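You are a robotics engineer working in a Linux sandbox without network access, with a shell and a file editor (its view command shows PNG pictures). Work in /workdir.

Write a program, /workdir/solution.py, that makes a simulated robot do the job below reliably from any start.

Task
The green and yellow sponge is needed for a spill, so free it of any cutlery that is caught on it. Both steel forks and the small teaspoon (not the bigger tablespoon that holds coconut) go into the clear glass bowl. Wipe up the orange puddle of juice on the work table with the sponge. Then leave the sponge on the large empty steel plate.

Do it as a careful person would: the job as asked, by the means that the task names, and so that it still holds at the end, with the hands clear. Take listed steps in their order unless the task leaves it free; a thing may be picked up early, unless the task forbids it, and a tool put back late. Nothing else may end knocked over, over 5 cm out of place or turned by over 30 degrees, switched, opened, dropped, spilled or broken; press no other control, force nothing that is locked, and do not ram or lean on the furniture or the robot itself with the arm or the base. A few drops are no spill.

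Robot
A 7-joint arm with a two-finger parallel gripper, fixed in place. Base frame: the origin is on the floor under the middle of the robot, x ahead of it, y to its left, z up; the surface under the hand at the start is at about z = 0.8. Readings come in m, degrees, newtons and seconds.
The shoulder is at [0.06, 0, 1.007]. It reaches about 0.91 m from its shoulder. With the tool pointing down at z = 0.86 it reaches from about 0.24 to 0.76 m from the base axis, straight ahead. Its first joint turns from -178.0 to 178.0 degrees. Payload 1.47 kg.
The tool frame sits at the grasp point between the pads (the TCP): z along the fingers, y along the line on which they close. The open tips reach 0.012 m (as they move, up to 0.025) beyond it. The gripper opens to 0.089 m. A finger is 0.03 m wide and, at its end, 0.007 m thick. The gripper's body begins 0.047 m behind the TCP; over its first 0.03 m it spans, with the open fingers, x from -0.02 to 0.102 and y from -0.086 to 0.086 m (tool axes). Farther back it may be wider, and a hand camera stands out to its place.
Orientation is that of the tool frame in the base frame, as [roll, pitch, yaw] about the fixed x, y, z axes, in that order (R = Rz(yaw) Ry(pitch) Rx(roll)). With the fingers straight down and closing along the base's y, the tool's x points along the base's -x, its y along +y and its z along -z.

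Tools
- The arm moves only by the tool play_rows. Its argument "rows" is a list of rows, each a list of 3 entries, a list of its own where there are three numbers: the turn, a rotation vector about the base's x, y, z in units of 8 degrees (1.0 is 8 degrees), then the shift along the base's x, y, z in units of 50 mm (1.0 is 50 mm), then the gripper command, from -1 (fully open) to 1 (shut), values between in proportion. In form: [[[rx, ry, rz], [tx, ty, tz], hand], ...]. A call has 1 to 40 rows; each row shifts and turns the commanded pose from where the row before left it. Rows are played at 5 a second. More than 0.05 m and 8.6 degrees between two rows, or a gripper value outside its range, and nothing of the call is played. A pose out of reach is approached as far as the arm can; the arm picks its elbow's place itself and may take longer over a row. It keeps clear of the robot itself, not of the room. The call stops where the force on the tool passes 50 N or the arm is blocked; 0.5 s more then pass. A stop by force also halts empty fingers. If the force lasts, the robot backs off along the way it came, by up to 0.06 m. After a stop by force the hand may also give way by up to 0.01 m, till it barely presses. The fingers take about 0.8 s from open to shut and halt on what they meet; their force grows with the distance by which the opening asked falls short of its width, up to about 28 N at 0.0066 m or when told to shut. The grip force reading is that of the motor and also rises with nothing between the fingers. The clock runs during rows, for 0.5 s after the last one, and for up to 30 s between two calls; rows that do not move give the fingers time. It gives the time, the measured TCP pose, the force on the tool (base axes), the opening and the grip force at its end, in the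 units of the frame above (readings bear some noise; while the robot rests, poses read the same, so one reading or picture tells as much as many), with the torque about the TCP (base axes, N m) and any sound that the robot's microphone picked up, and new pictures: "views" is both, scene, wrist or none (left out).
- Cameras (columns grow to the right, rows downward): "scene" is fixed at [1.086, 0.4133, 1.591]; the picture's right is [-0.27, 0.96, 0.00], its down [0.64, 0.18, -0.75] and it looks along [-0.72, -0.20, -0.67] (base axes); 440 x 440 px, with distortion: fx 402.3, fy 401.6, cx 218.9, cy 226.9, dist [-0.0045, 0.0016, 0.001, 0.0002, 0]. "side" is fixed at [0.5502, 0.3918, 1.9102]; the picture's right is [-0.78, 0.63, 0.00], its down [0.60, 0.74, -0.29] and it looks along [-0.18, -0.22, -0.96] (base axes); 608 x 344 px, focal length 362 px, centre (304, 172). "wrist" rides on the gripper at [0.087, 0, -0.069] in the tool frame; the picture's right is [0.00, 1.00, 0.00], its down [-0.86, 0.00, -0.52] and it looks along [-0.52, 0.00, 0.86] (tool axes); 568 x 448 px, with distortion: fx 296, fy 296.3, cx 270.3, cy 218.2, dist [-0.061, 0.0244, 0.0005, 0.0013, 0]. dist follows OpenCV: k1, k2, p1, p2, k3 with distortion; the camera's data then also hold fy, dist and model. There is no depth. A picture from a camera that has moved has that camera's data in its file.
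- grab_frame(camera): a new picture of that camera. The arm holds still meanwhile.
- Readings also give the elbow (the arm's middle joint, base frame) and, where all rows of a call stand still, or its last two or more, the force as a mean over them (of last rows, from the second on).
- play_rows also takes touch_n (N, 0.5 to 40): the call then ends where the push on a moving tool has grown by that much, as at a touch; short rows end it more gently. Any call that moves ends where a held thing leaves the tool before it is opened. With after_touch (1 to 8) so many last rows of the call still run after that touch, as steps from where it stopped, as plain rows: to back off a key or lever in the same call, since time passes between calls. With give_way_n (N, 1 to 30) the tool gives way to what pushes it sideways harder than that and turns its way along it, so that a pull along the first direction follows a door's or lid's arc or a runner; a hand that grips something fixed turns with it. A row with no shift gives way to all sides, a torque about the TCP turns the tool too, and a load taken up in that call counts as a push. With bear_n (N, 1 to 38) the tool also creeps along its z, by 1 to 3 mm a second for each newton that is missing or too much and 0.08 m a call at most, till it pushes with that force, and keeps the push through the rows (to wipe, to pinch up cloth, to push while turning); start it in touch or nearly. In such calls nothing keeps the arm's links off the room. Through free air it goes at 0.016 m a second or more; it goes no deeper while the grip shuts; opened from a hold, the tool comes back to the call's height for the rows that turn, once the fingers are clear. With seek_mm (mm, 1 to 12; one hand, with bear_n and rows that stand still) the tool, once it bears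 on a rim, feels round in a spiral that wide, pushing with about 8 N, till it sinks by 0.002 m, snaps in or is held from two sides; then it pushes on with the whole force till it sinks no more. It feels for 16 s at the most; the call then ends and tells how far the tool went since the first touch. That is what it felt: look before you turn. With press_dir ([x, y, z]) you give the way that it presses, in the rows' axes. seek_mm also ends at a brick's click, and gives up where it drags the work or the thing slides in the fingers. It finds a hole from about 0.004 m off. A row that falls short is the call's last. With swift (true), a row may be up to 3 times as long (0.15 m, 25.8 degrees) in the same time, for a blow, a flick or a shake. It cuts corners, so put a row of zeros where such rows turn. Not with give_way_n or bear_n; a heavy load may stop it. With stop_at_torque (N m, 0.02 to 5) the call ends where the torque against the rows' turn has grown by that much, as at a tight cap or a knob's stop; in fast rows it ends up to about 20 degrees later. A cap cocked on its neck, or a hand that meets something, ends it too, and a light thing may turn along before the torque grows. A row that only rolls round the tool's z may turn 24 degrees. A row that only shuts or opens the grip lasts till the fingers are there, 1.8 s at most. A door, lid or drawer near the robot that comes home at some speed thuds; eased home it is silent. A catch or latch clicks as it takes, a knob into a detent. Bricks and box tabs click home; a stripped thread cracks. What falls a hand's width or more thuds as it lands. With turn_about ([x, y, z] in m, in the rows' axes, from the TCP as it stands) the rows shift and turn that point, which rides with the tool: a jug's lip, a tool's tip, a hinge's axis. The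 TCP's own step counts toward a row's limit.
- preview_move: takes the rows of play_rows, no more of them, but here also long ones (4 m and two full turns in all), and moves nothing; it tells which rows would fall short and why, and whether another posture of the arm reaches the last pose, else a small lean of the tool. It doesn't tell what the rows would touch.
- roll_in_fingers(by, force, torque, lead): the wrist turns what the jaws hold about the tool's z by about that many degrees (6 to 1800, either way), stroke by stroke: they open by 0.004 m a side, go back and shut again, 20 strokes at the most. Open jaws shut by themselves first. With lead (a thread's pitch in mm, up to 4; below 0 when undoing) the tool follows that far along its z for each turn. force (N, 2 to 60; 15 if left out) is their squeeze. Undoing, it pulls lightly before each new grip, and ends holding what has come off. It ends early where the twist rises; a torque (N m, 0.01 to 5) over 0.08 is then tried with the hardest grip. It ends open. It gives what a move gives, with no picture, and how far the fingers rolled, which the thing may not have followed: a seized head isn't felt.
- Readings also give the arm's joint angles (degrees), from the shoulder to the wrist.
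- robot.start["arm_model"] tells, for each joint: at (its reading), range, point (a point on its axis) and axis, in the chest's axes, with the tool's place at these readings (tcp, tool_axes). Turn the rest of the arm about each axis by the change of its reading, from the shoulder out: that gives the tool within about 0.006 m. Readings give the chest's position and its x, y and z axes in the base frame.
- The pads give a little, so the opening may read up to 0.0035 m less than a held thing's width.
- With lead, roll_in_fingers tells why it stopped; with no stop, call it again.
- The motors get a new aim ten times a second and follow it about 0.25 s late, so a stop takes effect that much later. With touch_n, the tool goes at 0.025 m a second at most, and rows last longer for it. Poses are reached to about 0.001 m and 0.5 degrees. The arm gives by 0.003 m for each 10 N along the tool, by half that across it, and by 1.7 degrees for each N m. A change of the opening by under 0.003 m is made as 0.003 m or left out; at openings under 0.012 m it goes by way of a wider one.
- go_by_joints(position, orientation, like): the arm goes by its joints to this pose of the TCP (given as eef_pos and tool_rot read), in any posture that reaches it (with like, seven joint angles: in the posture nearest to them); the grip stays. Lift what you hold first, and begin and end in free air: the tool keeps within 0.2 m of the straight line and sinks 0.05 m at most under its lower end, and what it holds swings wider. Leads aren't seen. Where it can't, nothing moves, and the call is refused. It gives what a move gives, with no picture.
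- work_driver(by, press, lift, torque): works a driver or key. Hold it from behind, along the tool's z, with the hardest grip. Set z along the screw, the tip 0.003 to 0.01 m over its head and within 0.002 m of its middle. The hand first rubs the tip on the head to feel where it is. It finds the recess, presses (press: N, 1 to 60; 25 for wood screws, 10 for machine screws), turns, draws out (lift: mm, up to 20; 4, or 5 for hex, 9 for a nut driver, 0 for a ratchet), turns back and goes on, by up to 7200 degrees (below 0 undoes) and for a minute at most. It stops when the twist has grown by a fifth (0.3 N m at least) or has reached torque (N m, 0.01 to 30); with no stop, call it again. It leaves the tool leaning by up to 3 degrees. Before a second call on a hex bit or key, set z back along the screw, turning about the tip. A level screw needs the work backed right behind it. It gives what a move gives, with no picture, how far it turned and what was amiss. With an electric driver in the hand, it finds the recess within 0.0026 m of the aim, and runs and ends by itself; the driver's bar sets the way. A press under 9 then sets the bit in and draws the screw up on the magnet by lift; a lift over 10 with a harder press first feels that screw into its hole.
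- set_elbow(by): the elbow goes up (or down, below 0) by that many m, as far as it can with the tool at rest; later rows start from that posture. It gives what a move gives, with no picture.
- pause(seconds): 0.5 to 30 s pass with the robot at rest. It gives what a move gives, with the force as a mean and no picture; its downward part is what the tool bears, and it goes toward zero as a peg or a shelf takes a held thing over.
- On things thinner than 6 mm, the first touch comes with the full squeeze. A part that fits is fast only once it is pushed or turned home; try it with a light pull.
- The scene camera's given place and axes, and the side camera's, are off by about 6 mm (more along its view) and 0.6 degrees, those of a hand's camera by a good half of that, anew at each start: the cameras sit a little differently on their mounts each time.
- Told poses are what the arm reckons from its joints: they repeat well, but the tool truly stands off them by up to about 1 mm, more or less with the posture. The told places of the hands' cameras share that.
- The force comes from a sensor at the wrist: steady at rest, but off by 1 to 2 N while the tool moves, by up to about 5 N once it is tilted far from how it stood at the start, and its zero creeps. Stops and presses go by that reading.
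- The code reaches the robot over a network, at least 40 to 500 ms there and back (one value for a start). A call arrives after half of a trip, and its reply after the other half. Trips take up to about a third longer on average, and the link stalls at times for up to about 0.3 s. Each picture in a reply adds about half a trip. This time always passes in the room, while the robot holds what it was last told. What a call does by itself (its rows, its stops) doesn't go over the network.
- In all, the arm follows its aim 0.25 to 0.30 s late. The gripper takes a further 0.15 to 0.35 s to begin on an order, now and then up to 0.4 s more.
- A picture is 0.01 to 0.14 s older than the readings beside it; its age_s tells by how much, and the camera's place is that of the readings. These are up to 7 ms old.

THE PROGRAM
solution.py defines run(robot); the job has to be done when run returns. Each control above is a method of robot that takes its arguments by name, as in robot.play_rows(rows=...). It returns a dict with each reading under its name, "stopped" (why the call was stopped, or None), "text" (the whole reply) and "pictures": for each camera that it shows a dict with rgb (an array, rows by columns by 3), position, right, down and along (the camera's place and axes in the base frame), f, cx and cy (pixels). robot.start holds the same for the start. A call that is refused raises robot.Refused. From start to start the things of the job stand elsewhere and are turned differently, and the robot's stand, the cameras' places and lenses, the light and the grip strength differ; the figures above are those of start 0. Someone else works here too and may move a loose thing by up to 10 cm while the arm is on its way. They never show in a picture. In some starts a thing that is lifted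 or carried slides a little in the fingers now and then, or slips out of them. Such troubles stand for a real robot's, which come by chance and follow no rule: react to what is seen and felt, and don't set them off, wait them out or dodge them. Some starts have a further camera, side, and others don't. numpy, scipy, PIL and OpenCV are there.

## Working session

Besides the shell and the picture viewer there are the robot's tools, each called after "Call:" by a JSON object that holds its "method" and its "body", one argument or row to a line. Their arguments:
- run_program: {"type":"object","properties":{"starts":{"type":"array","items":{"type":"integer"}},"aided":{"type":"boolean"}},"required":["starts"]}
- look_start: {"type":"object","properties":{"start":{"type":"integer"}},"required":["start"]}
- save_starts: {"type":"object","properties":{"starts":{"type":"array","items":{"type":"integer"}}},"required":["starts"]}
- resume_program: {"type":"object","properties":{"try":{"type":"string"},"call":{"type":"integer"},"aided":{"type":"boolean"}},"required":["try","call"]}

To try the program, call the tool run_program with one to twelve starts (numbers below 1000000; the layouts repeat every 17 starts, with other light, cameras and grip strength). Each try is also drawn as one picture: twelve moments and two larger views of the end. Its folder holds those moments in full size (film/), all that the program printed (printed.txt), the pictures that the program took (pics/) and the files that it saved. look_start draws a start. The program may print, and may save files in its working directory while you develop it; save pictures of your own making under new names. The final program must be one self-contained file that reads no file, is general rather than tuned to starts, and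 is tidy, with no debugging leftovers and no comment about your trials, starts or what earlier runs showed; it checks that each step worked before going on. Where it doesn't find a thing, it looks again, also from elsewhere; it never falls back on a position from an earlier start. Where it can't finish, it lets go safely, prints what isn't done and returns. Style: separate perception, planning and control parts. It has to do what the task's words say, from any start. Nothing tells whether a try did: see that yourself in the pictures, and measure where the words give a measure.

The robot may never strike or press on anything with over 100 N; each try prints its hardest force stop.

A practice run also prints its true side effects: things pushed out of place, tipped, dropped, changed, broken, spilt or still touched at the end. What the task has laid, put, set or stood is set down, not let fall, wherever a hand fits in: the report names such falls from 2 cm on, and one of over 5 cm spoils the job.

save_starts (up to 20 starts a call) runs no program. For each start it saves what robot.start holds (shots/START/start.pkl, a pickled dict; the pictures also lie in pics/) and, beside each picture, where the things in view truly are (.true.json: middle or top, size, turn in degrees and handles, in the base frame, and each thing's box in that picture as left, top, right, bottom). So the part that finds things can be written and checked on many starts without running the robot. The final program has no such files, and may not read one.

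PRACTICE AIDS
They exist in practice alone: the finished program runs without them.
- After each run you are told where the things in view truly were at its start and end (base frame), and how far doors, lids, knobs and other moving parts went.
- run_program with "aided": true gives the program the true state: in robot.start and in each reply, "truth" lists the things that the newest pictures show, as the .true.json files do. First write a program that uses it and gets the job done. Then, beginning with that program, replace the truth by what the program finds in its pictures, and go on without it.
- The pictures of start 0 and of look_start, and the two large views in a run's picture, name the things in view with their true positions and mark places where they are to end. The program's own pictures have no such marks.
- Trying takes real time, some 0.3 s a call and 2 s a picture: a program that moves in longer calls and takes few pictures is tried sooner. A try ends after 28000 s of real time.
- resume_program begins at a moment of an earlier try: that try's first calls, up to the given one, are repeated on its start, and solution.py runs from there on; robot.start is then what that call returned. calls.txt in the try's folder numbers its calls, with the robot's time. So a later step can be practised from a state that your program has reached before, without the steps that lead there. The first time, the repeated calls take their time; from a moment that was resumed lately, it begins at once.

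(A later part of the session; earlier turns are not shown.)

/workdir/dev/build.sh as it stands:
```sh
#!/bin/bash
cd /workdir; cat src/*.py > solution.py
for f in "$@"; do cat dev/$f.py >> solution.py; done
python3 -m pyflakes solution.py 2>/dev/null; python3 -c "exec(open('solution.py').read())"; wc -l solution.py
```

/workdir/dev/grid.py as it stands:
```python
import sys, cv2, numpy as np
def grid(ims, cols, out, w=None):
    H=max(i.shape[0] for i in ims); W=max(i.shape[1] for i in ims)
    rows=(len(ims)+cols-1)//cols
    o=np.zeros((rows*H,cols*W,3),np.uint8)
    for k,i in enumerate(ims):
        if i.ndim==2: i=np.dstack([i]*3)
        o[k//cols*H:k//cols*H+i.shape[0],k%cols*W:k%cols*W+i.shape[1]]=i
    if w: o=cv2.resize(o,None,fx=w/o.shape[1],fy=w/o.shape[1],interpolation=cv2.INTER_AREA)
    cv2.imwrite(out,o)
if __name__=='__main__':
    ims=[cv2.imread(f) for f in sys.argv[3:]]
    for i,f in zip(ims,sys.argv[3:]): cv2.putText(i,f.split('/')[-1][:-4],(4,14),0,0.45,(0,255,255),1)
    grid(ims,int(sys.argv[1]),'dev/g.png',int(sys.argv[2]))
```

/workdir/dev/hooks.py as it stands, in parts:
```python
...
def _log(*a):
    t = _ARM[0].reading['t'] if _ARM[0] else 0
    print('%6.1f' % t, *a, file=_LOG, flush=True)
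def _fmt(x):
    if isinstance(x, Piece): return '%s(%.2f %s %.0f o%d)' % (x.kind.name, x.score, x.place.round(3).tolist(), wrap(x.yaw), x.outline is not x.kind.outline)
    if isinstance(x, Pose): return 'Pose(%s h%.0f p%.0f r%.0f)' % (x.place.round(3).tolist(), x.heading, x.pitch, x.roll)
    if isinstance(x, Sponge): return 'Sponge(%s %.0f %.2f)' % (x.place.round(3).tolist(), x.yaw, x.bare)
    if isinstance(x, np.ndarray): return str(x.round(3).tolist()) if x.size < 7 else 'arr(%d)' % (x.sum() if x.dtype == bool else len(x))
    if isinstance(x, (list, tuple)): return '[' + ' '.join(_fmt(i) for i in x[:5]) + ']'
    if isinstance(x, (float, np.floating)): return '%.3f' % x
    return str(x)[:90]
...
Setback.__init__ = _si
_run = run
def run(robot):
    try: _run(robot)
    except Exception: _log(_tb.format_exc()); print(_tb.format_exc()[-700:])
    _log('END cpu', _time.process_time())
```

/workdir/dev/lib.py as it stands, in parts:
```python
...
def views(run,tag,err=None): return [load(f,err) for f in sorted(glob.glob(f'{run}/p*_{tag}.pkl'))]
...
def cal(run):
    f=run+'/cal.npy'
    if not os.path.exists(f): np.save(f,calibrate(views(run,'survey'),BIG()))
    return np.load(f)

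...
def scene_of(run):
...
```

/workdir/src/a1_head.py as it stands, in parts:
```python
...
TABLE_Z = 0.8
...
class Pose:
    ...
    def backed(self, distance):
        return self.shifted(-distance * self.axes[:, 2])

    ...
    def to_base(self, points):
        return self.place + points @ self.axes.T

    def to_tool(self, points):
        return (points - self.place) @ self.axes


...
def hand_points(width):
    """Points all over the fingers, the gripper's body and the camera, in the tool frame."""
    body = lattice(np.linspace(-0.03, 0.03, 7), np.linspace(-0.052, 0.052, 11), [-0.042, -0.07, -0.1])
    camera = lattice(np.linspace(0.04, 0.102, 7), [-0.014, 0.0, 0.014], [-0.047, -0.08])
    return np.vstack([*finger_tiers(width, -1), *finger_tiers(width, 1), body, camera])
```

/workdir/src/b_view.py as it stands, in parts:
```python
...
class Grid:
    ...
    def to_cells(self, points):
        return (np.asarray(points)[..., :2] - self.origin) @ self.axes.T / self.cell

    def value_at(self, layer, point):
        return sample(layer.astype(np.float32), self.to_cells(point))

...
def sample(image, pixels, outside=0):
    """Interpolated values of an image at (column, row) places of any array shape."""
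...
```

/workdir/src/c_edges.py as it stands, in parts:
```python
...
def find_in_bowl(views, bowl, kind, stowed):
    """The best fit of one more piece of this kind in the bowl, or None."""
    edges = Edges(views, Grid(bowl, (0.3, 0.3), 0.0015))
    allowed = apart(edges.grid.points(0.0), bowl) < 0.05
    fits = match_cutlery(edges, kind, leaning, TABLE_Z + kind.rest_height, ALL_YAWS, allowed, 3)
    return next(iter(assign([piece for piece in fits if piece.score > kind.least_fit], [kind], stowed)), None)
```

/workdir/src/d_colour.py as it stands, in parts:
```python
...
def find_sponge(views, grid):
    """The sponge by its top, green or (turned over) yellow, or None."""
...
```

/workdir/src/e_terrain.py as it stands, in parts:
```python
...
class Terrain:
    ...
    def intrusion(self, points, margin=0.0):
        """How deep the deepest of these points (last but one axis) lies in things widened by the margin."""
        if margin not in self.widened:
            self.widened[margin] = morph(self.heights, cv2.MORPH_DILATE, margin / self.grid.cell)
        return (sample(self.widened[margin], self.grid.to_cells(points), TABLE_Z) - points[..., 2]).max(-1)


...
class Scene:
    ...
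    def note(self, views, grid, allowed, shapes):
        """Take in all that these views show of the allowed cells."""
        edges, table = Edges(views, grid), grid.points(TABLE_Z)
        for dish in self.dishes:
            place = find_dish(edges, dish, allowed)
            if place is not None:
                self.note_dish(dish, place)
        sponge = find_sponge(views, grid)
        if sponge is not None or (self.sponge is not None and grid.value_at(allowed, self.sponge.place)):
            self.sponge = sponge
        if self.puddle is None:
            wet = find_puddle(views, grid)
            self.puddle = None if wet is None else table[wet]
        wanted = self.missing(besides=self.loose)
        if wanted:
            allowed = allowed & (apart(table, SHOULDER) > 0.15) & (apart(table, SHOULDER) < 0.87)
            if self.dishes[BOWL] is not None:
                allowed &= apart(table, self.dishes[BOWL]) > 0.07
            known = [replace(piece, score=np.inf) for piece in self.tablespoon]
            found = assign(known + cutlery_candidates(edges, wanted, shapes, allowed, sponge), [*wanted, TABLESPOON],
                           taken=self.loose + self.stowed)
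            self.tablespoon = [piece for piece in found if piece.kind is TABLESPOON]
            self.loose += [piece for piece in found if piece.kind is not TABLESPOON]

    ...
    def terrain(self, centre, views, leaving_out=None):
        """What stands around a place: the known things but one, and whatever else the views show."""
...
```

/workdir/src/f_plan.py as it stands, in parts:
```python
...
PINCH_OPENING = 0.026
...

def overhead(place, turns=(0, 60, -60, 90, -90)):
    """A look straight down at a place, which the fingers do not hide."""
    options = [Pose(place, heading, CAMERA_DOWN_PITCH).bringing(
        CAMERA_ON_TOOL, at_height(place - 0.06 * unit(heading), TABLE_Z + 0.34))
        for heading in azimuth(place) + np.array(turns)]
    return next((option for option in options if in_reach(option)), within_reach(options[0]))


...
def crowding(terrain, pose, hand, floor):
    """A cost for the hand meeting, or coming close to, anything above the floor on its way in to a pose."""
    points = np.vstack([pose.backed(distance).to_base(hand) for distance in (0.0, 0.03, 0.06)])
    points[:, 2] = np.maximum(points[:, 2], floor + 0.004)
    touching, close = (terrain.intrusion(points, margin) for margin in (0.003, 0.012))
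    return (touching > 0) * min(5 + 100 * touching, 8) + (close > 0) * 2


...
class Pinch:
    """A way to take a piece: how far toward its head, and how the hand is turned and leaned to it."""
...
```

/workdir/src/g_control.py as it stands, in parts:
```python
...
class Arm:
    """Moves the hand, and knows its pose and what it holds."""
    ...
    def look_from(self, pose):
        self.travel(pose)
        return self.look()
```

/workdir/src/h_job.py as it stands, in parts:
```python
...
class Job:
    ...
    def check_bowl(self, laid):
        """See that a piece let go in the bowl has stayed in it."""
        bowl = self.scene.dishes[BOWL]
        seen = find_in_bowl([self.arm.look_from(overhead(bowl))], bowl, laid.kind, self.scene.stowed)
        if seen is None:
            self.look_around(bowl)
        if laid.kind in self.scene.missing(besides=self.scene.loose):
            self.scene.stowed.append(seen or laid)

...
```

View /workdir/start0/pics/000_scene.png

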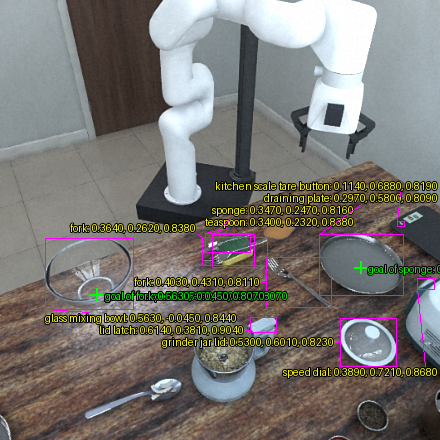

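```bash
cd /workdir && ls runs; ls runs/008_start1 | head -50; cat runs/008_start8/log.txt | cut -c1-230; cat dev/t14.py
```

```text
002_start0
003_start0
004_start0
005_start0
006_start4
007_start1
007_start2
007_start3
007_start6
007_start8
007_start9
008_start1
008_start8
cal.npy
calls.txt
film
film.png
log.txt
p001_survey.pkl
p002_survey.pkl
p003_survey.pkl
p004_survey.pkl
p005_survey.pkl
p006_survey.pkl
p007_survey.pkl
p008_survey.pkl
p009_pickup.pkl
p010_follow.pkl
p011_follow.pkl
p012_dishshift.pkl
p013_dishshift.pkl
p014_checkbowl.pkl
p015_lookaround.pkl
p016_lookaround.pkl
p017_pickup.pkl
p018_follow.pkl
p019_follow.pkl
p020_dishshift.pkl
p021_dishshift.pkl
p022_checkbowl.pkl
p023_pickup.pkl
p024_follow.pkl
p025_follow.pkl
p026_dishshift.pkl
p027_dishshift.pkl
p028_checkbowl.pkl
p029_takesponge.pkl
p030_takesponge.pkl
p031_takesponge.pkl
p032_wipejuice.pkl
p033_wipejuice.pkl
p034_dishshift.pkl
p035_dishshift.pkl
p036_parksponge.pkl
pics
printed.txt
scene.pk
solution.py
   0.0 find_sponge Sponge([0.354, -0.04, 0.832] 90 0.67) 
   0.0 grip  Pose([0.39, -0.039, 1.142] h-180 p-0 r0) F[0.0, 0.0, 0.0] w0.0124 g0.0
  25.1 find_sponge Sponge([0.369, -0.017, 0.832] 86 0.64) 
  25.1 find_puddle arr(1016) 
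  25.1 note  [[0.321, -0.306, 0.8] [0.542, 0.276, 0.8]] [teaspoon(0.83 [0.355, -0.026, 0.828] -90 o0) fork(0.62 [0.393, -0.023, 0.828] -90 o0) fork(0.62 [0.695, -0.027, 0.8] 160 o0)] [tablespoon(0.51 [0.62, -0.396, 0.8] 80 o0)] [0
  57.5 grip  Pose([0.203, -0.352, 1.17] h-68 p31 r0) F[-0.1, 0.2, 0.0] w0.0264 g0.1
  62.6    pic 9 pickup fork[0.393, -0.023, 0.838] teas[0.355, -0.026, 0.838] spon[0.37, -0.02, 0.816]
  62.6 first_in_reach Pinch(along=-0.015, turn=180, pitch=0, roll=12) 
  67.7    pic 10 follow fork[0.393, -0.023, 0.838] teas[0.355, -0.026, 0.838] spon[0.37, -0.02, 0.816]
  67.7 follow fork(0.61 [0.393, -0.022, 0.828] -89 o0) 
  73.2 feel_down False Pose([0.4, -0.007, 0.873] h91 p0 r12) F[0.3, 0.0, -0.2] w0.0264 g0.0 goal z 0.873
  73.2    pic 11 follow fork[0.393, -0.023, 0.838] teas[0.355, -0.026, 0.838] spon[0.37, -0.02, 0.816]
  73.2 follow fork(0.51 [0.394, -0.021, 0.828] -90 o0) 
  78.9 feel_down True Pose([0.398, -0.006, 0.852] h91 p0 r12) F[0.5, -0.4, 1.3] w0.0264 g0.1 goal z 0.825
  81.5 grip  Pose([0.398, -0.006, 0.855] h91 p0 r12) F[0.3, 0.1, -0.1] w0.0088 g28.1
  84.6 first_in_reach Pose([0.336, -0.343, 0.879] h-50 p33 r0) 
  91.1    pic 12 dishshift fork[0.335, -0.34, 0.997]
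  91.1 dish_shift [0.002, -0.002, 0.0] 
  91.1 go_over Pose([0.338, -0.345, 0.879] h-50 p33 r0) 
  96.6 feel_down False Pose([0.338, -0.345, 0.899] h-49 p33 r0) F[0.0, 0.4, -0.2] w0.0088 g27.6 goal z 0.899
  99.0 feel_down True Pose([0.338, -0.346, 0.886] h-50 p33 r0) F[0.3, 0.0, -0.1] w0.0088 g28.3 goal z 0.864
  99.0    pic 13 dishshift fork[0.336, -0.342, 0.864]
  99.0 dish_shift [0.0, 0.0, 0.0] 
 101.0 grip  Pose([0.338, -0.346, 0.886] h-50 p33 r0) F[-0.1, 0.0, 0.0] w0.0224 g0.1
 105.4    pic 14 checkbowl 
 105.4 find_in_bowl fork(0.31 [0.341, -0.342, 0.852] 126 o1) 
 108.9 grip  Pose([0.259, -0.233, 1.036] h-50 p31 r-0) F[-0.1, 0.0, 0.0] w0.0264 g0.0
 113.6    pic 15 pickup teas[0.353, -0.027, 0.838] spon[0.369, -0.021, 0.816]
 113.6 first_in_reach Pinch(along=-0.015, turn=180, pitch=0, roll=0) 
 117.9    pic 16 follow teas[0.353, -0.027, 0.838] spon[0.369, -0.021, 0.816]
 117.9 follow teaspoon(0.89 [0.354, -0.028, 0.828] -88 o0) 
 123.3 feel_down False Pose([0.353, -0.012, 0.869] h91 p-0 r-0) F[0.1, 0.0, 0.1] w0.0264 g0.2 goal z 0.869
 123.3    pic 17 follow teas[0.353, -0.027, 0.838] spon[0.369, -0.021, 0.816]
 123.3 follow teaspoon(0.80 [0.354, -0.029, 0.828] -90 o0) 
 127.4 feel_down True Pose([0.354, -0.014, 0.857] h91 p-0 r-0) F[0.1, 0.0, 1.0] w0.0264 g0.1 goal z 0.820
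 129.9 grip  Pose([0.354, -0.014, 0.86] h91 p-0 r-0) F[0.2, 0.1, -0.2] w0.0076 g28.2
 133.1 first_in_reach Pose([0.315, -0.289, 0.863] h-209 p17 r0) 
 144.6    pic 18 dishshift fork[0.34, -0.343, 0.859] teas[0.319, -0.293, 0.995]
 144.6 dish_shift [-0.002, 0.002, 0.0] 
 144.6 go_over Pose([0.313, -0.287, 0.863] h-209 p17 r0) 
 150.6 feel_down False Pose([0.314, -0.287, 0.883] h-210 p17 r0) F[0.1, 0.2, -0.2] w0.0076 g28.3 goal z 0.883
 154.0 feel_down True Pose([0.313, -0.286, 0.859] h-209 p17 r0) F[1.0, -0.3, -0.1] w0.0076 g28.0 goal z 0.848
 154.0    pic 19 dishshift fork[0.34, -0.343, 0.859] teas[0.318, -0.29, 0.835]
 154.0 dish_shift [0.0, 0.0, 0.0] 
 155.8 grip  Pose([0.313, -0.286, 0.859] h-209 p17 r0) F[0.3, 0.0, 0.0] w0.0224 g0.0
 164.8    pic 20 checkbowl teas[0.318, -0.29, 0.835]
 164.8 find_in_bowl teaspoon(0.80 [0.318, -0.289, 0.826] -33 o1) 
 167.5 grip  Pose([0.258, -0.231, 1.036] h-49 p31 r-0) F[0.0, 0.2, -0.1] w0.0264 g0.0
 171.3    pic 21 pickup fork[0.696, -0.027, 0.811]
 171.3 first_in_reach Pinch(along=-0.03, turn=0, pitch=0, roll=0) 
 180.1    pic 22 follow fork[0.696, -0.027, 0.811]
 180.1 follow fork(0.92 [0.696, -0.027, 0.8] 160 o0) 
 185.4 feel_down False Pose([0.724, -0.037, 0.842] h159 p0 r-0) F[0.2, 0.2, 0.1] w0.0264 g0.1 goal z 0.841
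 185.4    pic 23 follow fork[0.696, -0.027, 0.811]
 185.4 follow fork(0.59 [0.696, -0.027, 0.8] 160 o0) 
 190.0 feel_down True Pose([0.725, -0.038, 0.826] h160 p-0 r-0) F[0.2, 0.3, 0.2] w0.0264 g0.2 goal z 0.820
 192.6 grip  Pose([0.725, -0.037, 0.827] h160 p-0 r-0) F[0.2, 0.3, 0.0] w0.0096 g28.1
 196.2 first_in_reach Pose([0.334, -0.284, 0.873] h-50 p25 r0) 
 206.7    pic 24 dishshift fork[0.34, -0.343, 0.859] teas[0.318, -0.29, 0.835] fork[0.357, -0.31, 1.019]
 206.7 dish_shift [0.002, -0.002, 0.0] 
 206.7 go_over Pose([0.336, -0.286, 0.873] h-50 p25 r0) 
 212.8 feel_down False Pose([0.336, -0.286, 0.892] h-49 p25 r-0) F[0.1, 0.2, -0.5] w0.0096 g27.7 goal z 0.893
 216.1 feel_down True Pose([0.336, -0.287, 0.874] h-50 p25 r0) F[0.2, -0.5, 0.1] w0.0096 g27.5 goal z 0.858
 216.1    pic 25 dishshift fork[0.34, -0.343, 0.859] teas[0.318, -0.29, 0.835] fork[0.358, -0.312, 0.873]
 216.1 dish_shift [0.0, 0.0, 0.0] 
 217.9 grip  Pose([0.336, -0.287, 0.874] h-50 p25 r0) F[0.0, 0.2, 0.1] w0.0224 g0.1
 222.4    pic 26 checkbowl teas[0.318, -0.29, 0.835]
 222.4 find_in_bowl None 
 227.9    pic 27 lookaround teas[0.318, -0.29, 0.835] fork[0.352, -0.315, 0.87]
 232.8    pic 28 lookaround fork[0.34, -0.343, 0.859] teas[0.318, -0.29, 0.835]
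 232.8 find_sponge Sponge([0.368, -0.046, 0.832] 90 0.84) 
 232.8 note  [[0.322, -0.306, 0.8] [0.542, 0.276, 0.8]] [] [tablespoon(inf [0.62, -0.396, 0.8] 80 o0)] [0.351, 0.15, 0.8]
 242.4    pic 29 takesponge 
 242.4 find_sponge Sponge([0.369, -0.022, 0.832] 92 1.00) 
 242.4 SETBACK the sponge has been moved Pose([0.306, -0.124, 1.036] h52 p31 r-0) F[0.2, -0.1, 0.1] w0.0224 g0.1
 244.4 grip  Pose([0.306, -0.124, 1.036] h52 p31 r-0) F[0.1, 0.2, 0.0] w0.0372 g0.0
 250.4    pic 30 lookaround spon[0.369, -0.021, 0.816]
 256.1    pic 31 lookaround 
 256.1 find_sponge Sponge([0.368, -0.021, 0.832] 92 1.00) 
 256.1 note  [[0.322, -0.306, 0.8] [0.542, 0.276, 0.8]] [] [tablespoon(inf [0.62, -0.396, 0.8] 80 o0)] [0.351, 0.15, 0.8]
 259.6    pic 32 takesponge spon[0.369, -0.021, 0.816]
 259.6 find_sponge Sponge([0.369, -0.021, 0.832] 92 1.00) 
 259.6 first_in_reach [180 0.000] 
 262.5 grip  Pose([0.313, -0.103, 1.036] h56 p31 r0) F[-0.2, -0.1, -0.1] w0.0888 g0.0
 270.4    pic 33 takesponge spon[0.369, -0.021, 0.816]
 270.4 find_sponge Sponge([0.369, -0.023, 0.832] 92 1.00) 
 274.1 feel_down False Pose([0.368, -0.022, 0.834] h-88 p-0 r0) F[0.1, 0.2, -0.1] w0.0888 g0.0 goal z 0.834
 274.1    pic 34 takesponge spon[0.369, -0.021, 0.816]
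 274.1 find_sponge Sponge([0.368, -0.027, 0.832] 90 0.94) 
 276.6 grip  Pose([0.37, -0.023, 0.836] h-88 p-0 r0) F[-0.5, 0.9, 3.8] w0.0472 g7.4
 287.0    pic 35 wipejuice spon[0.35, 0.093, 0.995]
 287.0 find_puddle arr(4255) 
 287.0 plan_wipe [Pose([0.383, 0.097, 0.838] h102 p0 r0) Pose([0.358, 0.209, 0.838] h102 p0 r0) Pose([0.339, 0.205, 0.838] h102 p0 r0) Pose([0.363, 0.093, 0.838] h102 p0 r0) Pose([0.343, 0.089, 0.838] h102 p0 r0)] 
 295.2 feel_down True Pose([0.382, 0.097, 0.839] h102 p0 r0) F[0.0, 0.5, 1.6] w0.0467 g5.8 goal z 0.826
 309.1 rub  Pose([0.318, 0.198, 0.834] h102 p-0 r0) F[1.6, -2.7, 5.1] w0.0472 g7.7
 314.2    pic 36 wipejuice spon[0.349, 0.093, 0.995]
 314.2 juice_left arr(0) 
 314.2 first_in_reach Pose([0.537, 0.275, 0.84] h30 p0 r0) 
 319.7    pic 37 dishshift spon[0.537, 0.274, 0.996]
 319.7 dish_shift [0.004, 0.0, 0.0] 
 319.7 go_over Pose([0.541, 0.275, 0.84] h30 p0 r0) 
 326.0 feel_down True Pose([0.54, 0.275, 0.844] h30 p-0 r-0) F[0.7, 0.4, 1.0] w0.0467 g6.6 goal z 0.825
 326.0    pic 38 dishshift spon[0.539, 0.274, 0.821]
 326.0 dish_shift [-0.002, 0.0, 0.0] 
 328.0 grip  Pose([0.54, 0.275, 0.844] h30 p-0 r-0) F[0.2, 0.3, -0.2] w0.0800 g0.2
 333.1    pic 39 parksponge spon[0.539, 0.274, 0.82]
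 333.1 find_sponge Sponge([0.539, 0.274, 0.832] 30 1.00) 
 333.1 note  [[0.322, -0.306, 0.8] [0.541, 0.274, 0.8]] [] [tablespoon(inf [0.62, -0.396, 0.8] 80 o0)] [0.351, 0.15, 0.8]
 333.1 END cpu 68.590341566
exec(open('dev/lib.py').read())
ims=[]
for run in sys.argv[1:]:
    S=scene_of(run)
    for v in views(run,'pickup',cal(run)):
        aim=v.place+0.06*unit(v.tool[0].heading)
        if not S.loose: break
        p=max(S.loose,key=lambda p:(p.place[2],p.kind.length))
        T=S.terrain(p.place,[*S.survey_views,v],p); r=plan_pinches(p,T,[]); print(run[-7:],r[0]); ims.append(tmap(T,[r[0].pose(p)])); S.loose.remove(p)
show(ims,3)
```

```bash
cd /workdir && cat > dev/t15.py <<'EOF'
exec(open('dev/lib.py').read())
for run in sys.argv[1:]:
    S=scene_of(run)
    v=views(run,'pickup',cal(run))[0]
    p=max(S.loose,key=lambda p:(p.place[2],p.kind.length))
    T=S.terrain(p.place,[*S.survey_views,v],p)
    hand=hand_points(PINCH_OPENING)
    for pin in (Pinch(-0.015,180,0,0),Pinch(-0.015,180,0,12)):
        pose=pin.pose(p)
        pts=np.vstack([pose.backed(d).to_base(hand) for d in (0,0.03,0.06)]); pts[:,2]=np.maximum(pts[:,2],p.place[2]+0.004)
        for m in (0.003,0.012):
            T.intrusion(pts,m); d=sample(T.widened[m],T.grid.to_cells(pts),TABLE_Z)-pts[:,2]
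            print(run[-6:],pin.roll,m,d.max(),pose.to_tool(pts[d.argmax()]).round(3))
EOF
python3 dev/t15.py runs/008_start1 runs/008_start8
```

```text
start1 0 0.003 1.716613762248187e-08 [-0.015 -0.013  0.021]
start1 0 0.012 0.010310905456542896 [-0.015 -0.021  0.021]
start1 12 0.003 -0.003068980321666137 [-0.015 -0.013  0.025]
start1 12 0.012 0.006167253068718792 [-0.015 -0.017  0.025]
start8 0 0.003 1.716613762248187e-08 [-0.015 -0.013  0.021]
start8 0 0.012 0.009969013214111255 [-0.015 -0.021  0.021]
start8 12 0.003 -0.003068980321666137 [-0.015 -0.013  0.025]
start8 12 0.012 0.005290366380063305 [-0.015 -0.021  0.025]
```

```bash
cd /workdir && python3 - <<'EOF'
import re
def sub(f,a,b,n=1):
    s=open(f).read(); assert s.count(a)>=1,(f,a); open(f,'w').write(s.replace(a,b) if n==0 else s.replace(a,b,n))
sub('src/f_plan.py','floor + 0.004)','floor + 0.005)')
sub('src/f_plan.py','def overhead(place, turns=(0, 60, -60, 90, -90)):','def overhead(place, turns=(0, 60, -60, 90, -90), height=0.34):')
sub('src/f_plan.py','TABLE_Z + 0.34))','TABLE_Z + height))')
sub('src/h_job.py','''        seen = find_in_bowl([self.arm.look_from(overhead(bowl))], bowl, laid.kind, self.scene.stowed)
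''','''        view = self.arm.look_from(overhead(bowl, height=0.42))
        seen = find_in_bowl([view], bowl, laid.kind, self.scene.stowed)
''')
sub('src/e_terrain.py','''        sponge = find_sponge(views, grid)
        if sponge is not None or (self.sponge is not None and grid.value_at(allowed, self.sponge.place)):
            self.sponge = sponge
''','''        sponge = find_sponge(views, grid)
        if any(grid.value_at(allowed, seen.place) for seen in (sponge, self.sponge) if seen is not None):
            self.sponge = sponge
''')
s=open('dev/hooks.py').read()
s=s.replace("_run = run\n","""_EL = [9, 0]
_play = Arm.play
def _p(self, path, **o):
    _ARM[0] = self
    try: return _play(self, path, **o)
    finally:
        e = self.reading['elbow'][2]
        if e < _EL[0]: _EL[:] = e, self.reading['t']
        if e < 1.1: _log('   elbow', self.reading['elbow'], self.reading['joint angles'], _fmt(self.pose))
Arm.play = _p
_run = run
""").replace("_log('END cpu', _time.process_time())","_log('END cpu', _time.process_time(), 'lowest elbow', _EL)")
open('dev/hooks.py','w').write(s)
EOF
dev/build.sh hooks; cat runs/008_start8/calls.txt | sed -n 1,12p | cut -c1-200
```

```text
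1547 solution.py
1 2.5 s play_rows
2 6.1 s go_by_joints
3 6.2 s grab_frame
4 8.3 s play_rows
5 8.5 s grab_frame
6 11.2 s play_rows
7 11.3 s grab_frame
8 14.0 s play_rows
9 14.2 s grab_frame
10 16.9 s play_rows
11 17.1 s grab_frame
12 19.8 s play_rows
```

Call:
{"method": "run_program", "body": {
  "starts": [2,6,9,5],
  "aided": true
}}

```text
start 2: the program ran to its end; ended at 531 s after 252 calls; force stops 0; side effects: sponge was laid on the spill, not wiped over it; picture: runs/009_start2/film.png
truly, at the start (base frame, m): fork middle [0.329, 0.297, 0.838], turned -45.0 degrees; glass mixing bowl middle [0.565, -0.033, 0.844], turned -179.0 degrees; teaspoon middle [0.305, 0.268, 0.838], turned -45.0 degrees; fork middle [0.245, 0.345, 0.811], turned 47.0 degrees; sponge middle [0.311, 0.283, 0.816]; draining plate middle [0.288, 0.583, 0.809], turned -46.0 degrees
truly, at the end (base frame, m): fork middle [0.604, -0.014, 0.86], turned -171.0 degrees; glass mixing bowl middle [0.565, -0.033, 0.844], turned -179.0 degrees; teaspoon middle [0.572, -0.037, 0.834], turned 111.0 degrees; fork middle [0.597, -0.035, 0.863], turned 175.0 degrees; sponge middle [0.311, 0.283, 0.816]; draining plate middle [0.288, 0.583, 0.809], turned -46.0 degrees
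truly, parts that move: kitchen scale tare button slides from 0 (shut) to 2 (open) mm: -0 at the start, -0 to -0 on the way, -0 at the end; pulse button slides from 0 (shut) to 4 (open) mm: -0 at the start, -0 to -0 on the way, -0 at the end; speed dial turns from 0 (shut) to 135 (open) degrees: 0 at the start, 0 to 0 on the way, 0 at the end; drive coupler turns from 0 (shut) to 360 (open) degrees: -0 at the start, -0 to -0 on the way, -0 at the end; lid latch slides from 0 (shut) to 9 (open) mm: 0 at the start, 0 to 0 on the way, 0 at the end; jar spindle turns from 0 (shut) to 360 (open) degrees: -0 at the start, -0 to -0 on the way, -0 at the end
setback t=93 pic12: what the hand held has slipped out
setback t=202 pic25: the fork has been moved
setback t=342 pic41: the arm fell short of a pose
setback t=367 pic44: the fork is not where it was
setback t=398 pic48: the fork has been moved
setback t=433 pic52: the fork has been moved
setback t=479 pic61: the arm fell short of a pose
setback t=484 pic61: the arm fell short of a pose
setback t=486 pic61: the arm fell short of a pose
setback t=488 pic61: the arm fell short of a pose
Not done: put the forks and the teaspoon into the bowl (the arm fell short of a pose).
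setback t=491 pic61: the arm fell short of a pose
setback t=493 pic61: the arm fell short of a pose
setback t=495 pic61: the arm fell short of a pose
setback t=497 pic61: the arm fell short of a pose
setback t=499 pic61: the arm fell short of a pose
setback t=501 pic61: the arm fell short of a pose
setback t=503 pic61: the arm fell short of a pose
setback t=506 pic61: the arm fell short of a pose
setback t=508 pic61: the arm fell short of a pose
setback t=510 pic61: the arm fell short of a pose
Not done: wipe up the juice (the arm fell short of a pose).
setback t=512 pic61: the arm fell short of a pose
setback t=514 pic61: the arm fell short of a pose
setback t=516 pic61: the arm fell short of a pose
setback t=518 pic61: the arm fell short of a pose
setback t=520 pic61: the arm fell short of a pose
setback t=522 pic61: the arm fell short of a pose
setback t=524 pic61: the arm fell short of a pose
setback t=526 pic61: the arm fell short of a pose
setback t=528 pic61: the arm fell short of a pose
setback t=530 pic61: the arm fell short of a pose
Not done: leave the sponge on the plate (the arm fell short of a pose).

start 6: the program ran to its end; ended at 688 s after 288 calls; force stops 0; side effects: none; picture: runs/009_start6/film.png
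truly, at the start (base frame, m): fork middle [0.364, 0.333, 0.838], turned -45.0 degrees; glass mixing bowl middle [0.651, 0.071, 0.844], turned -145.0 degrees; teaspoon middle [0.34, 0.303, 0.838], turned -45.0 degrees; fork middle [0.635, 0.289, 0.811], turned -47.0 degrees; sponge middle [0.347, 0.318, 0.816]; draining plate middle [0.404, 0.511, 0.809], turned -138.0 degrees
truly, at the end (base frame, m): fork middle [0.694, 0.055, 0.861], turned 179.0 degrees; glass mixing bowl middle [0.65, 0.071, 0.844], turned -145.0 degrees; teaspoon middle [0.675, 0.067, 0.838], turned 170.0 degrees; fork middle [0.682, 0.072, 0.862], turned 178.0 degrees; sponge middle [0.462, 0.454, 0.82]; draining plate middle [0.461, 0.454, 0.809], turned -138.0 degrees; lid latch middle [0.615, 0.453, 0.904], slid to -0.0 (shut 0.0, open 0.009); grinder jar middle [0.668, 0.403, 0.856], turned -43.0 degrees; jar spindle middle [0.685, 0.387, 0.831], turned to 0.0 degrees (shut 0.0, open 360.0); grinder jar lid middle [0.53, 0.672, 0.823], turned -45.0 degrees; pulse button middle [0.43, 0.758, 0.874], slid to -0.0 (shut 0.0, open 0.004); coconut slice middle [0.744, 0.28, 0.806], turned -56.0 degrees; coconut slice middle [0.755, 0.277, 0.811], turned -57.0 degrees; coconut slice middle [0.763, 0.284, 0.808], turned -55.0 degrees; speed dial middle [0.389, 0.792, 0.868], turned to 0.0 degrees (shut 0.0, open 135.0)
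truly, parts that move: lid latch slides from 0 (shut) to 9 (open) mm: 0 at the start, 0 to 0 on the way, -0 at the end; jar spindle turns from 0 (shut) to 360 (open) degrees: -0 at the start, -0 to -0 on the way, 0 at the end; pulse button slides from 0 (shut) to 4 (open) mm: -0 at the start, -0 to -0 on the way, -0 at the end; speed dial turns from 0 (shut) to 135 (open) degrees: 0 at the start, 0 to 0 on the way, 0 at the end; drive coupler turns from 0 (shut) to 360 (open) degrees: -0 at the start, -0 to -0 on the way, -0 at the end; kitchen scale tare button slides from 0 (shut) to 2 (open) mm: -0 at the start, -0 to -0 on the way, -0 at the end
setback t=82 pic11: the fingers missed the fork
setback t=134 pic16: the fingers missed the fork
setback t=184 pic21: the fingers missed the fork
setback t=281 pic31: something is in the way of the fork
setback t=324 pic35: something is in the way of the fork
setback t=374 pic40: the fingers missed the fork
setback t=416 pic44: something is in the way of the fork
setback t=551 pic58: what the hand held has slipped out
setback t=580 pic61: the fork is not where it was
setback t=605 pic64: the fork is not where it was
Not done: put the forks and the teaspoon into the bowl (the fork is not where it was).

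start 9: the program ran to its end; ended at 594 s after 265 calls; force stops 0; side effects: none; picture: runs/009_start9/film.png
truly, at the start (base frame, m): fork middle [0.393, 0.027, 0.838], turned -90.0 degrees; glass mixing bowl middle [0.286, -0.41, 0.844], turned 90.0 degrees; teaspoon middle [0.355, 0.024, 0.838], turned -90.0 degrees; fork middle [0.47, -0.157, 0.811], turned 126.0 degrees; sponge middle [0.37, 0.03, 0.816]; draining plate middle [0.53, 0.282, 0.809], turned -85.0 degrees; lid latch middle [0.653, -0.065, 0.904], slid to 0.0 (shut 0.0, open 0.009); grinder jar middle [0.652, -0.138, 0.856], turned -90.0 degrees; jar spindle middle [0.652, -0.161, 0.831], turned to -0.0 degrees (shut 0.0, open 360.0); coconut slice middle [0.624, -0.278, 0.806], turned -101.0 degrees; coconut slice middle [0.629, -0.289, 0.811], turned -102.0 degrees; coconut slice middle [0.64, -0.29, 0.808], turned -101.0 degrees
truly, at the end (base frame, m): fork middle [0.415, 0.004, 0.809], turned -58.0 degrees; glass mixing bowl middle [0.286, -0.41, 0.844], turned 90.0 degrees; teaspoon middle [0.28, -0.423, 0.835], turned 120.0 degrees; fork middle [0.268, -0.44, 0.861], turned 59.0 degrees; sponge middle [0.531, 0.278, 0.82]; draining plate middle [0.53, 0.282, 0.809], turned -85.0 degrees; pulse button middle [0.74, 0.281, 0.874], slid to -0.0 (shut 0.0, open 0.004); speed dial middle [0.735, 0.335, 0.868], turned to 0.0 degrees (shut 0.0, open 135.0); kitchen scale tare button middle [0.517, 0.505, 0.819], slid to -0.0 (shut 0.0, open 0.002); grinder jar lid middle [0.75, 0.15, 0.823], turned -90.0 degrees; lid latch middle [0.653, -0.065, 0.904], slid to 0.0 (shut 0.0, open 0.009); drive coupler middle [0.84, 0.32, 0.954], turned to -0.0 degrees (shut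 0.0, open 360.0); mixer grinder middle [0.838, 0.32, 0.876], turned -90.0 degrees; kitchen scale middle [0.6, 0.565, 0.809], turned -87.0 degrees
truly, parts that move: lid latch slides from 0 (shut) to 9 (open) mm: 0 at the start, 0 to 0 on the way, 0 at the end; jar spindle turns from 0 (shut) to 360 (open) degrees: -0 at the start, -0 to -0 on the way, -0 at the end; pulse button slides from 0 (shut) to 4 (open) mm: -0 at the start, -0 to -0 on the way, -0 at the end; drive coupler turns from 0 (shut) to 360 (open) degrees: -0 at the start, -0 to -0 on the way, -0 at the end; speed dial turns from 0 (shut) to 135 (open) degrees: 0 at the start, 0 to 0 on the way, 0 at the end; kitchen scale tare button slides from 0 (shut) to 2 (open) mm: -0 at the start, -0 to -0 on the way, -0 at the end
setback t=75 pic11: the fingers missed the fork
setback t=127 pic16: the fingers missed the fork
setback t=176 pic21: what the hand held has slipped out
setback t=317 pic37: something is in the way of the fork
setback t=363 pic42: what the hand held has slipped out
Not done: put the forks and the teaspoon into the bowl (it was not found anywhere on the table).

start 5: the program ran to its end; ended at 430 s after 213 calls; force stops 0; side effects: sponge was laid on the spill, not wiped over it; picture: runs/009_start5/film.png
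truly, at the start (base frame, m): fork middle [0.4, 0.297, 0.838], turned -45.0 degrees; glass mixing bowl middle [0.673, 0.034, 0.844], turned -36.0 degrees; teaspoon middle [0.375, 0.268, 0.838], turned -45.0 degrees; fork middle [0.476, 0.343, 0.811], turned 158.0 degrees; sponge middle [0.382, 0.283, 0.816]; draining plate middle [0.3, 0.639, 0.809], turned -51.0 degrees; lid latch middle [0.649, 0.416, 0.904], slid to 0.0 (shut 0.0, open 0.009)
truly, at the end (base frame, m): fork middle [0.712, 0.04, 0.858], turned -174.0 degrees; glass mixing bowl middle [0.673, 0.034, 0.844], turned -36.0 degrees; teaspoon middle [0.685, 0.048, 0.834], turned -125.0 degrees; fork middle [0.704, 0.035, 0.863], turned 179.0 degrees; sponge middle [0.382, 0.283, 0.816]; draining plate middle [0.3, 0.639, 0.809], turned -51.0 degrees
truly, parts that move: lid latch slides from 0 (shut) to 9 (open) mm: 0 at the start, 0 to 0 on the way, 0 at the end; jar spindle turns from 0 (shut) to 360 (open) degrees: -0 at the start, -0 to -0 on the way, -0 at the end; speed dial turns from 0 (shut) to 135 (open) degrees: 0 at the start, 0 to 0 on the way, 0 at the end; drive coupler turns from 0 (shut) to 360 (open) degrees: -0 at the start, -0 to -0 on the way, -0 at the end; pulse button slides from 0 (shut) to 4 (open) mm: -0 at the start, -0 to -0 on the way, -0 at the end; kitchen scale tare button slides from 0 (shut) to 2 (open) mm: -0 at the start, -0 to -0 on the way, -0 at the end
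setback t=232 pic31: the fork is not where it was
Not done: put the forks and the teaspoon into the bowl (it was not found anywhere on the table).
setback t=393 pic57: the arm fell short of a pose
setback t=395 pic57: the arm fell short of a pose
setback t=398 pic57: the arm fell short of a pose
setback t=400 pic57: the arm fell short of a pose
setback t=402 pic57: the arm fell short of a pose
setback t=404 pic57: the arm fell short of a pose
setback t=406 pic57: the arm fell short of a pose
setback t=407 pic57: the arm fell short of a pose
setback t=409 pic57: the arm fell short of a pose
setback t=411 pic57: the arm fell short of a pose
Not done: wipe up the juice (the arm fell short of a pose).
setback t=413 pic57: the arm fell short of a pose
setback t=414 pic57: the arm fell short of a pose
setback t=416 pic57: the arm fell short of a pose
setback t=418 pic57: the arm fell short of a pose
setback t=420 pic57: the arm fell short of a pose
setback t=422 pic57: the arm fell short of a pose
setback t=423 pic57: the arm fell short of a pose
setback t=425 pic57: the arm fell short of a pose
setback t=427 pic57: the arm fell short of a pose
setback t=429 pic57: the arm fell short of a pose
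Not done: leave the sponge on the plate (the arm fell short of a pose).
```

```bash
cd /workdir && grep -v "^.\{7\}dish_shift\|go_over" runs/009_start5/log.txt | cut -c1-260 | awk '$1<240 || $1>355' | head -90
```

```text
   0.0 find_sponge Sponge([0.383, 0.294, 0.832] 132 0.59) 
   0.0 grip  Pose([0.384, 0.258, 1.202] h180 p-0 r0) F[0.1, 0.0, 0.0] w0.0125 g0.1
  21.9 find_sponge Sponge([0.379, 0.284, 0.832] 132 0.65) 
  21.9 find_puddle arr(1047) 
  21.9 note  [[0.673, 0.033, 0.8] [0.298, 0.636, 0.8]] [teaspoon(0.86 [0.376, 0.269, 0.828] -44 o0) fork(0.66 [0.4, 0.297, 0.828] -44 o0) fork(0.62 [0.476, 0.343, 0.8] 158 o0)] [tablespoon(0.49 [0.825, 0.196, 0.8] 125 o0)] [0.248, 0.389, 0.8]
  53.9 grip  Pose([0.037, 0.559, 1.17] h92 p31 r0) F[-0.6, 0.0, 0.1] w0.0265 g0.1
  58.3    pic 9 pickup fork[0.4, 0.297, 0.838] teas[0.375, 0.268, 0.838] spon[0.382, 0.283, 0.816]
  58.3 first_in_reach Pinch(along=-0.015, turn=180, pitch=0, roll=0) 
  64.9    pic 10 follow fork[0.4, 0.297, 0.838] teas[0.375, 0.268, 0.838] fork[0.476, 0.343, 0.811] spon[0.382, 0.283, 0.816]
  64.9 follow fork(0.72 [0.401, 0.295, 0.828] -44 o0) 
  70.1 feel_down False Pose([0.39, 0.305, 0.869] h135 p-0 r-0) F[0.3, -0.6, 0.3] w0.0265 g0.0 goal z 0.869
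  70.1    pic 11 follow fork[0.4, 0.297, 0.838] teas[0.375, 0.268, 0.838] fork[0.476, 0.343, 0.811] spon[0.382, 0.283, 0.816]
  70.1 follow fork(0.47 [0.4, 0.295, 0.828] -44 o0) 
  74.2 feel_down True Pose([0.39, 0.306, 0.856] h136 p0 r0) F[0.0, -0.3, 1.2] w0.0265 g0.0 goal z 0.820
  76.4 grip  Pose([0.39, 0.306, 0.859] h136 p0 r0) F[0.3, -0.2, -0.1] w0.0075 g27.7
  79.4 first_in_reach Pose([0.71, 0.035, 0.879] h3 p33 r0) 
  86.5    pic 12 dishshift fork[0.71, 0.034, 0.995]
  91.7 feel_down False Pose([0.712, 0.035, 0.899] h3 p33 r-0) F[0.7, 0.2, -0.6] w0.0075 g28.0 goal z 0.899
  93.8 feel_down True Pose([0.712, 0.035, 0.889] h3 p33 r-0) F[0.5, -0.1, -0.5] w0.0075 g27.8 goal z 0.864
  93.8    pic 13 dishshift fork[0.712, 0.035, 0.864]
  95.4 grip  Pose([0.712, 0.035, 0.889] h3 p33 r-0) F[0.3, -0.1, 0.0] w0.0216 g0.1
 100.7    pic 14 checkbowl 
 100.7 find_in_bowl None 
 107.0    pic 15 lookaround 
 111.7    pic 16 lookaround 
 111.7 find_sponge None 
 111.7 note  [[0.674, 0.033, 0.8] [0.298, 0.636, 0.8]] [teaspoon(0.86 [0.376, 0.269, 0.828] -44 o0) fork(0.62 [0.476, 0.343, 0.8] 158 o0) fork(0.34 [0.557, 0.014, 0.8] 112 o1)] [tablespoon(inf [0.825, 0.196, 0.8] 125 o0)] [0.248, 0.389, 0.8]
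 119.8 grip  Pose([0.63, -0.055, 1.036] h63 p31 r-0) F[-0.1, -0.4, 0.2] w0.0255 g0.0
 124.0    pic 17 pickup teas[0.375, 0.268, 0.838] spon[0.382, 0.283, 0.816]
 124.0 first_in_reach Pinch(along=-0.015, turn=180, pitch=0, roll=0) 
 130.6    pic 18 follow teas[0.375, 0.268, 0.838] spon[0.382, 0.283, 0.816]
 130.6 follow teaspoon(0.85 [0.376, 0.267, 0.828] -44 o0) 
 135.7 feel_down False Pose([0.365, 0.278, 0.869] h137 p-0 r-0) F[0.3, -0.6, 0.2] w0.0255 g0.1 goal z 0.869
 135.7    pic 19 follow teas[0.375, 0.268, 0.838] spon[0.382, 0.283, 0.816]
 135.7 follow teaspoon(0.73 [0.377, 0.266, 0.828] -44 o0) 
 139.6 feel_down True Pose([0.368, 0.277, 0.857] h136 p-0 r-0) F[-0.2, -0.6, 0.7] w0.0255 g0.0 goal z 0.820
 141.7 grip  Pose([0.367, 0.277, 0.86] h136 p-0 r-0) F[-0.2, -0.5, 0.0] w0.0073 g27.8
 144.7 first_in_reach Pose([0.686, 0.033, 0.858] h3 p9 r0) 
 151.8    pic 20 dishshift fork[0.712, 0.038, 0.858] teas[0.678, 0.034, 0.996]
 157.3 feel_down False Pose([0.688, 0.033, 0.879] h3 p9 r0) F[0.3, -0.2, 0.1] w0.0075 g28.1 goal z 0.878
 158.6 feel_down True Pose([0.688, 0.033, 0.876] h3 p9 r0) F[-0.5, -0.9, 0.7] w0.0075 g28.0 goal z 0.843
 158.6    pic 21 dishshift fork[0.712, 0.043, 0.858] teas[0.68, 0.034, 0.853]
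 160.6 first_in_reach Pose([0.682, 0.044, 0.858] h63 p9 r0) 
 164.4    pic 22 dishshift fork[0.712, 0.043, 0.859] teas[0.678, 0.036, 0.996]
 170.3 feel_down False Pose([0.68, 0.046, 0.877] h63 p9 r0) F[-0.3, -0.9, -0.1] w0.0075 g27.9 goal z 0.878
 172.6 feel_down True Pose([0.68, 0.046, 0.865] h63 p9 r0) F[-0.4, -0.7, 0.5] w0.0075 g28.5 goal z 0.843
 172.6    pic 23 dishshift fork[0.712, 0.043, 0.859] teas[0.676, 0.039, 0.841]
 174.2 grip  Pose([0.68, 0.046, 0.867] h63 p9 r0) F[-1.8, -0.7, 3.5] w0.0221 g0.1
 181.5    pic 24 checkbowl teas[0.683, 0.049, 0.833]
 181.5 find_in_bowl teaspoon(0.54 [0.685, 0.049, 0.826] -126 o1) 
 184.1 grip  Pose([0.576, 0.03, 1.116] h3 p31 r-0) F[0.3, -0.6, -0.1] w0.0260 g0.0
 186.9    pic 25 pickup fork[0.476, 0.343, 0.811] spon[0.382, 0.283, 0.816]
 186.9 first_in_reach Pinch(along=-0.015, turn=180, pitch=0, roll=0) 
 192.7    pic 26 follow fork[0.476, 0.343, 0.811]
 192.7 follow fork(0.83 [0.477, 0.342, 0.8] 158 o0) 
 197.9 feel_down False Pose([0.492, 0.337, 0.84] h-22 p0 r-0) F[0.0, -0.8, -0.2] w0.0260 g0.2 goal z 0.841
 197.9    pic 27 follow fork[0.476, 0.343, 0.811]
 197.9 follow fork(0.77 [0.476, 0.343, 0.8] 158 o0) 
 202.3 feel_down True Pose([0.49, 0.338, 0.825] h-22 p-0 r0) F[0.1, -1.0, -0.1] w0.0265 g0.1 goal z 0.820
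 204.7 grip  Pose([0.49, 0.338, 0.826] h-22 p-0 r-0) F[-0.3, -0.8, 0.3] w0.0088 g27.8
 208.1 first_in_reach Pose([0.701, 0.037, 0.881] h3 p25 r0) 
 213.2    pic 28 dishshift fork[0.712, 0.039, 0.858] teas[0.683, 0.049, 0.833] fork[0.693, 0.037, 0.998]
 218.4 feel_down False Pose([0.699, 0.035, 0.902] h3 p25 r-0) F[0.3, -1.1, -0.2] w0.0088 g28.0 goal z 0.901
 220.6 feel_down True Pose([0.699, 0.034, 0.891] h3 p25 r-0) F[0.8, -0.7, 0.3] w0.0088 g27.4 goal z 0.866
 220.6    pic 29 dishshift fork[0.711, 0.04, 0.858] teas[0.683, 0.05, 0.833] fork[0.692, 0.034, 0.87]
 222.2 grip  Pose([0.699, 0.034, 0.891] h3 p25 r-0) F[0.4, -0.5, 0.0] w0.0224 g0.1
 226.5    pic 30 checkbowl teas[0.685, 0.048, 0.834]
 226.5 find_in_bowl fork(0.40 [0.7, 0.033, 0.852] -180 o1) 
 229.8 grip  Pose([0.577, 0.028, 1.116] h3 p31 r0) F[0.5, -1.1, 0.1] w0.0265 g0.1
 231.8    pic 31 pickup 
 231.8 SETBACK the fork is not where it was Pose([0.458, 0.011, 1.036] h2 p31 r0) F[0.7, -0.8, 0.0] w0.0265 g0.0
 233.6 grip  Pose([0.458, 0.011, 1.036] h2 p31 r0) F[0.6, -0.8, 0.0] w0.0411 g0.0
 237.0    pic 32 lookaround 
 368.2 find_sponge Sponge([0.382, 0.282, 0.832] 136 1.00) 
 368.2 note  [[0.673, 0.034, 0.8] [0.299, 0.636, 0.8]] [] [tablespoon(inf [0.825, 0.196, 0.8] 125 o0)] [0.248, 0.389, 0.8]
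 391.4 grip  Pose([-0.23, 0.48, 1.171] h121 p31 r-0) F[-0.4, -1.3, -0.2] w0.0273 g0.1
 392.6 SETBACK the arm fell short of a pose Pose([-0.184, 0.403, 1.17] h121 p31 r-0) F[-0.5, -1.1, -0.6] w0.0273 g0.0
 394.0 grip  Pose([-0.183, 0.403, 1.17] h121 p31 r-0) F[-0.5, -1.4, -0.4] w0.0424 g0.1
 395.4 SETBACK the arm fell short of a pose Pose([-0.163, 0.371, 1.17] h121 p31 r-0) F[-0.4, -0.8, -0.1] w0.0424 g0.1
 397.0 grip  Pose([-0.164, 0.371, 1.17] h121 p31 r-0) F[-0.1, -1.1, 0.1] w0.0572 g0.1
 397.8 SETBACK the arm fell short of a pose Pose([-0.164, 0.371, 1.17] h121 p31 r-0) F[-0.2, -1.0, -0.3] w0.0572 g0.1
 399.1 grip  Pose([-0.164, 0.371, 1.17] h121 p31 r-0) F[-0.3, -1.0, 0.1] w0.0723 g0.1
 399.9 SETBACK the arm fell short of a pose Pose([-0.164, 0.371, 1.17] h121 p31 r-0) F[-0.3, -1.1, 0.0] w0.0723 g0.2
 401.3 grip  Pose([-0.164, 0.371, 1.17] h121 p31 r-0) F[-0.1, -1.1, -0.1] w0.0871 g0.1
 402.1 SETBACK the arm fell short of a pose Pose([-0.164, 0.371, 1.17] h121 p31 r-0) F[-0.2, -1.1, -0.1] w0.0871 g0.1
 403.1 grip  Pose([-0.164, 0.371, 1.17] h121 p31 r-0) F[-0.1, -0.9, 0.1] w0.0871 g0.0
 403.9 SETBACK the arm fell short of a pose Pose([-0.164, 0.371, 1.17] h121 p31 r-0) F[-0.4, -0.9, -0.1] w0.0871 g0.0
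 404.9 grip  Pose([-0.164, 0.371, 1.17] h121 p31 r-0) F[-0.1, -1.0, -0.1] w0.0871 g0.1
 405.6 SETBACK the arm fell short of a pose Pose([-0.164, 0.371, 1.17] h121 p31 r-0) F[-0.2, -1.3, -0.1] w0.0871 g0.1
 406.6 grip  Pose([-0.164, 0.371, 1.17] h121 p31 r-0) F[-0.1, -1.0, 0.0] w0.0871 g0.0
```

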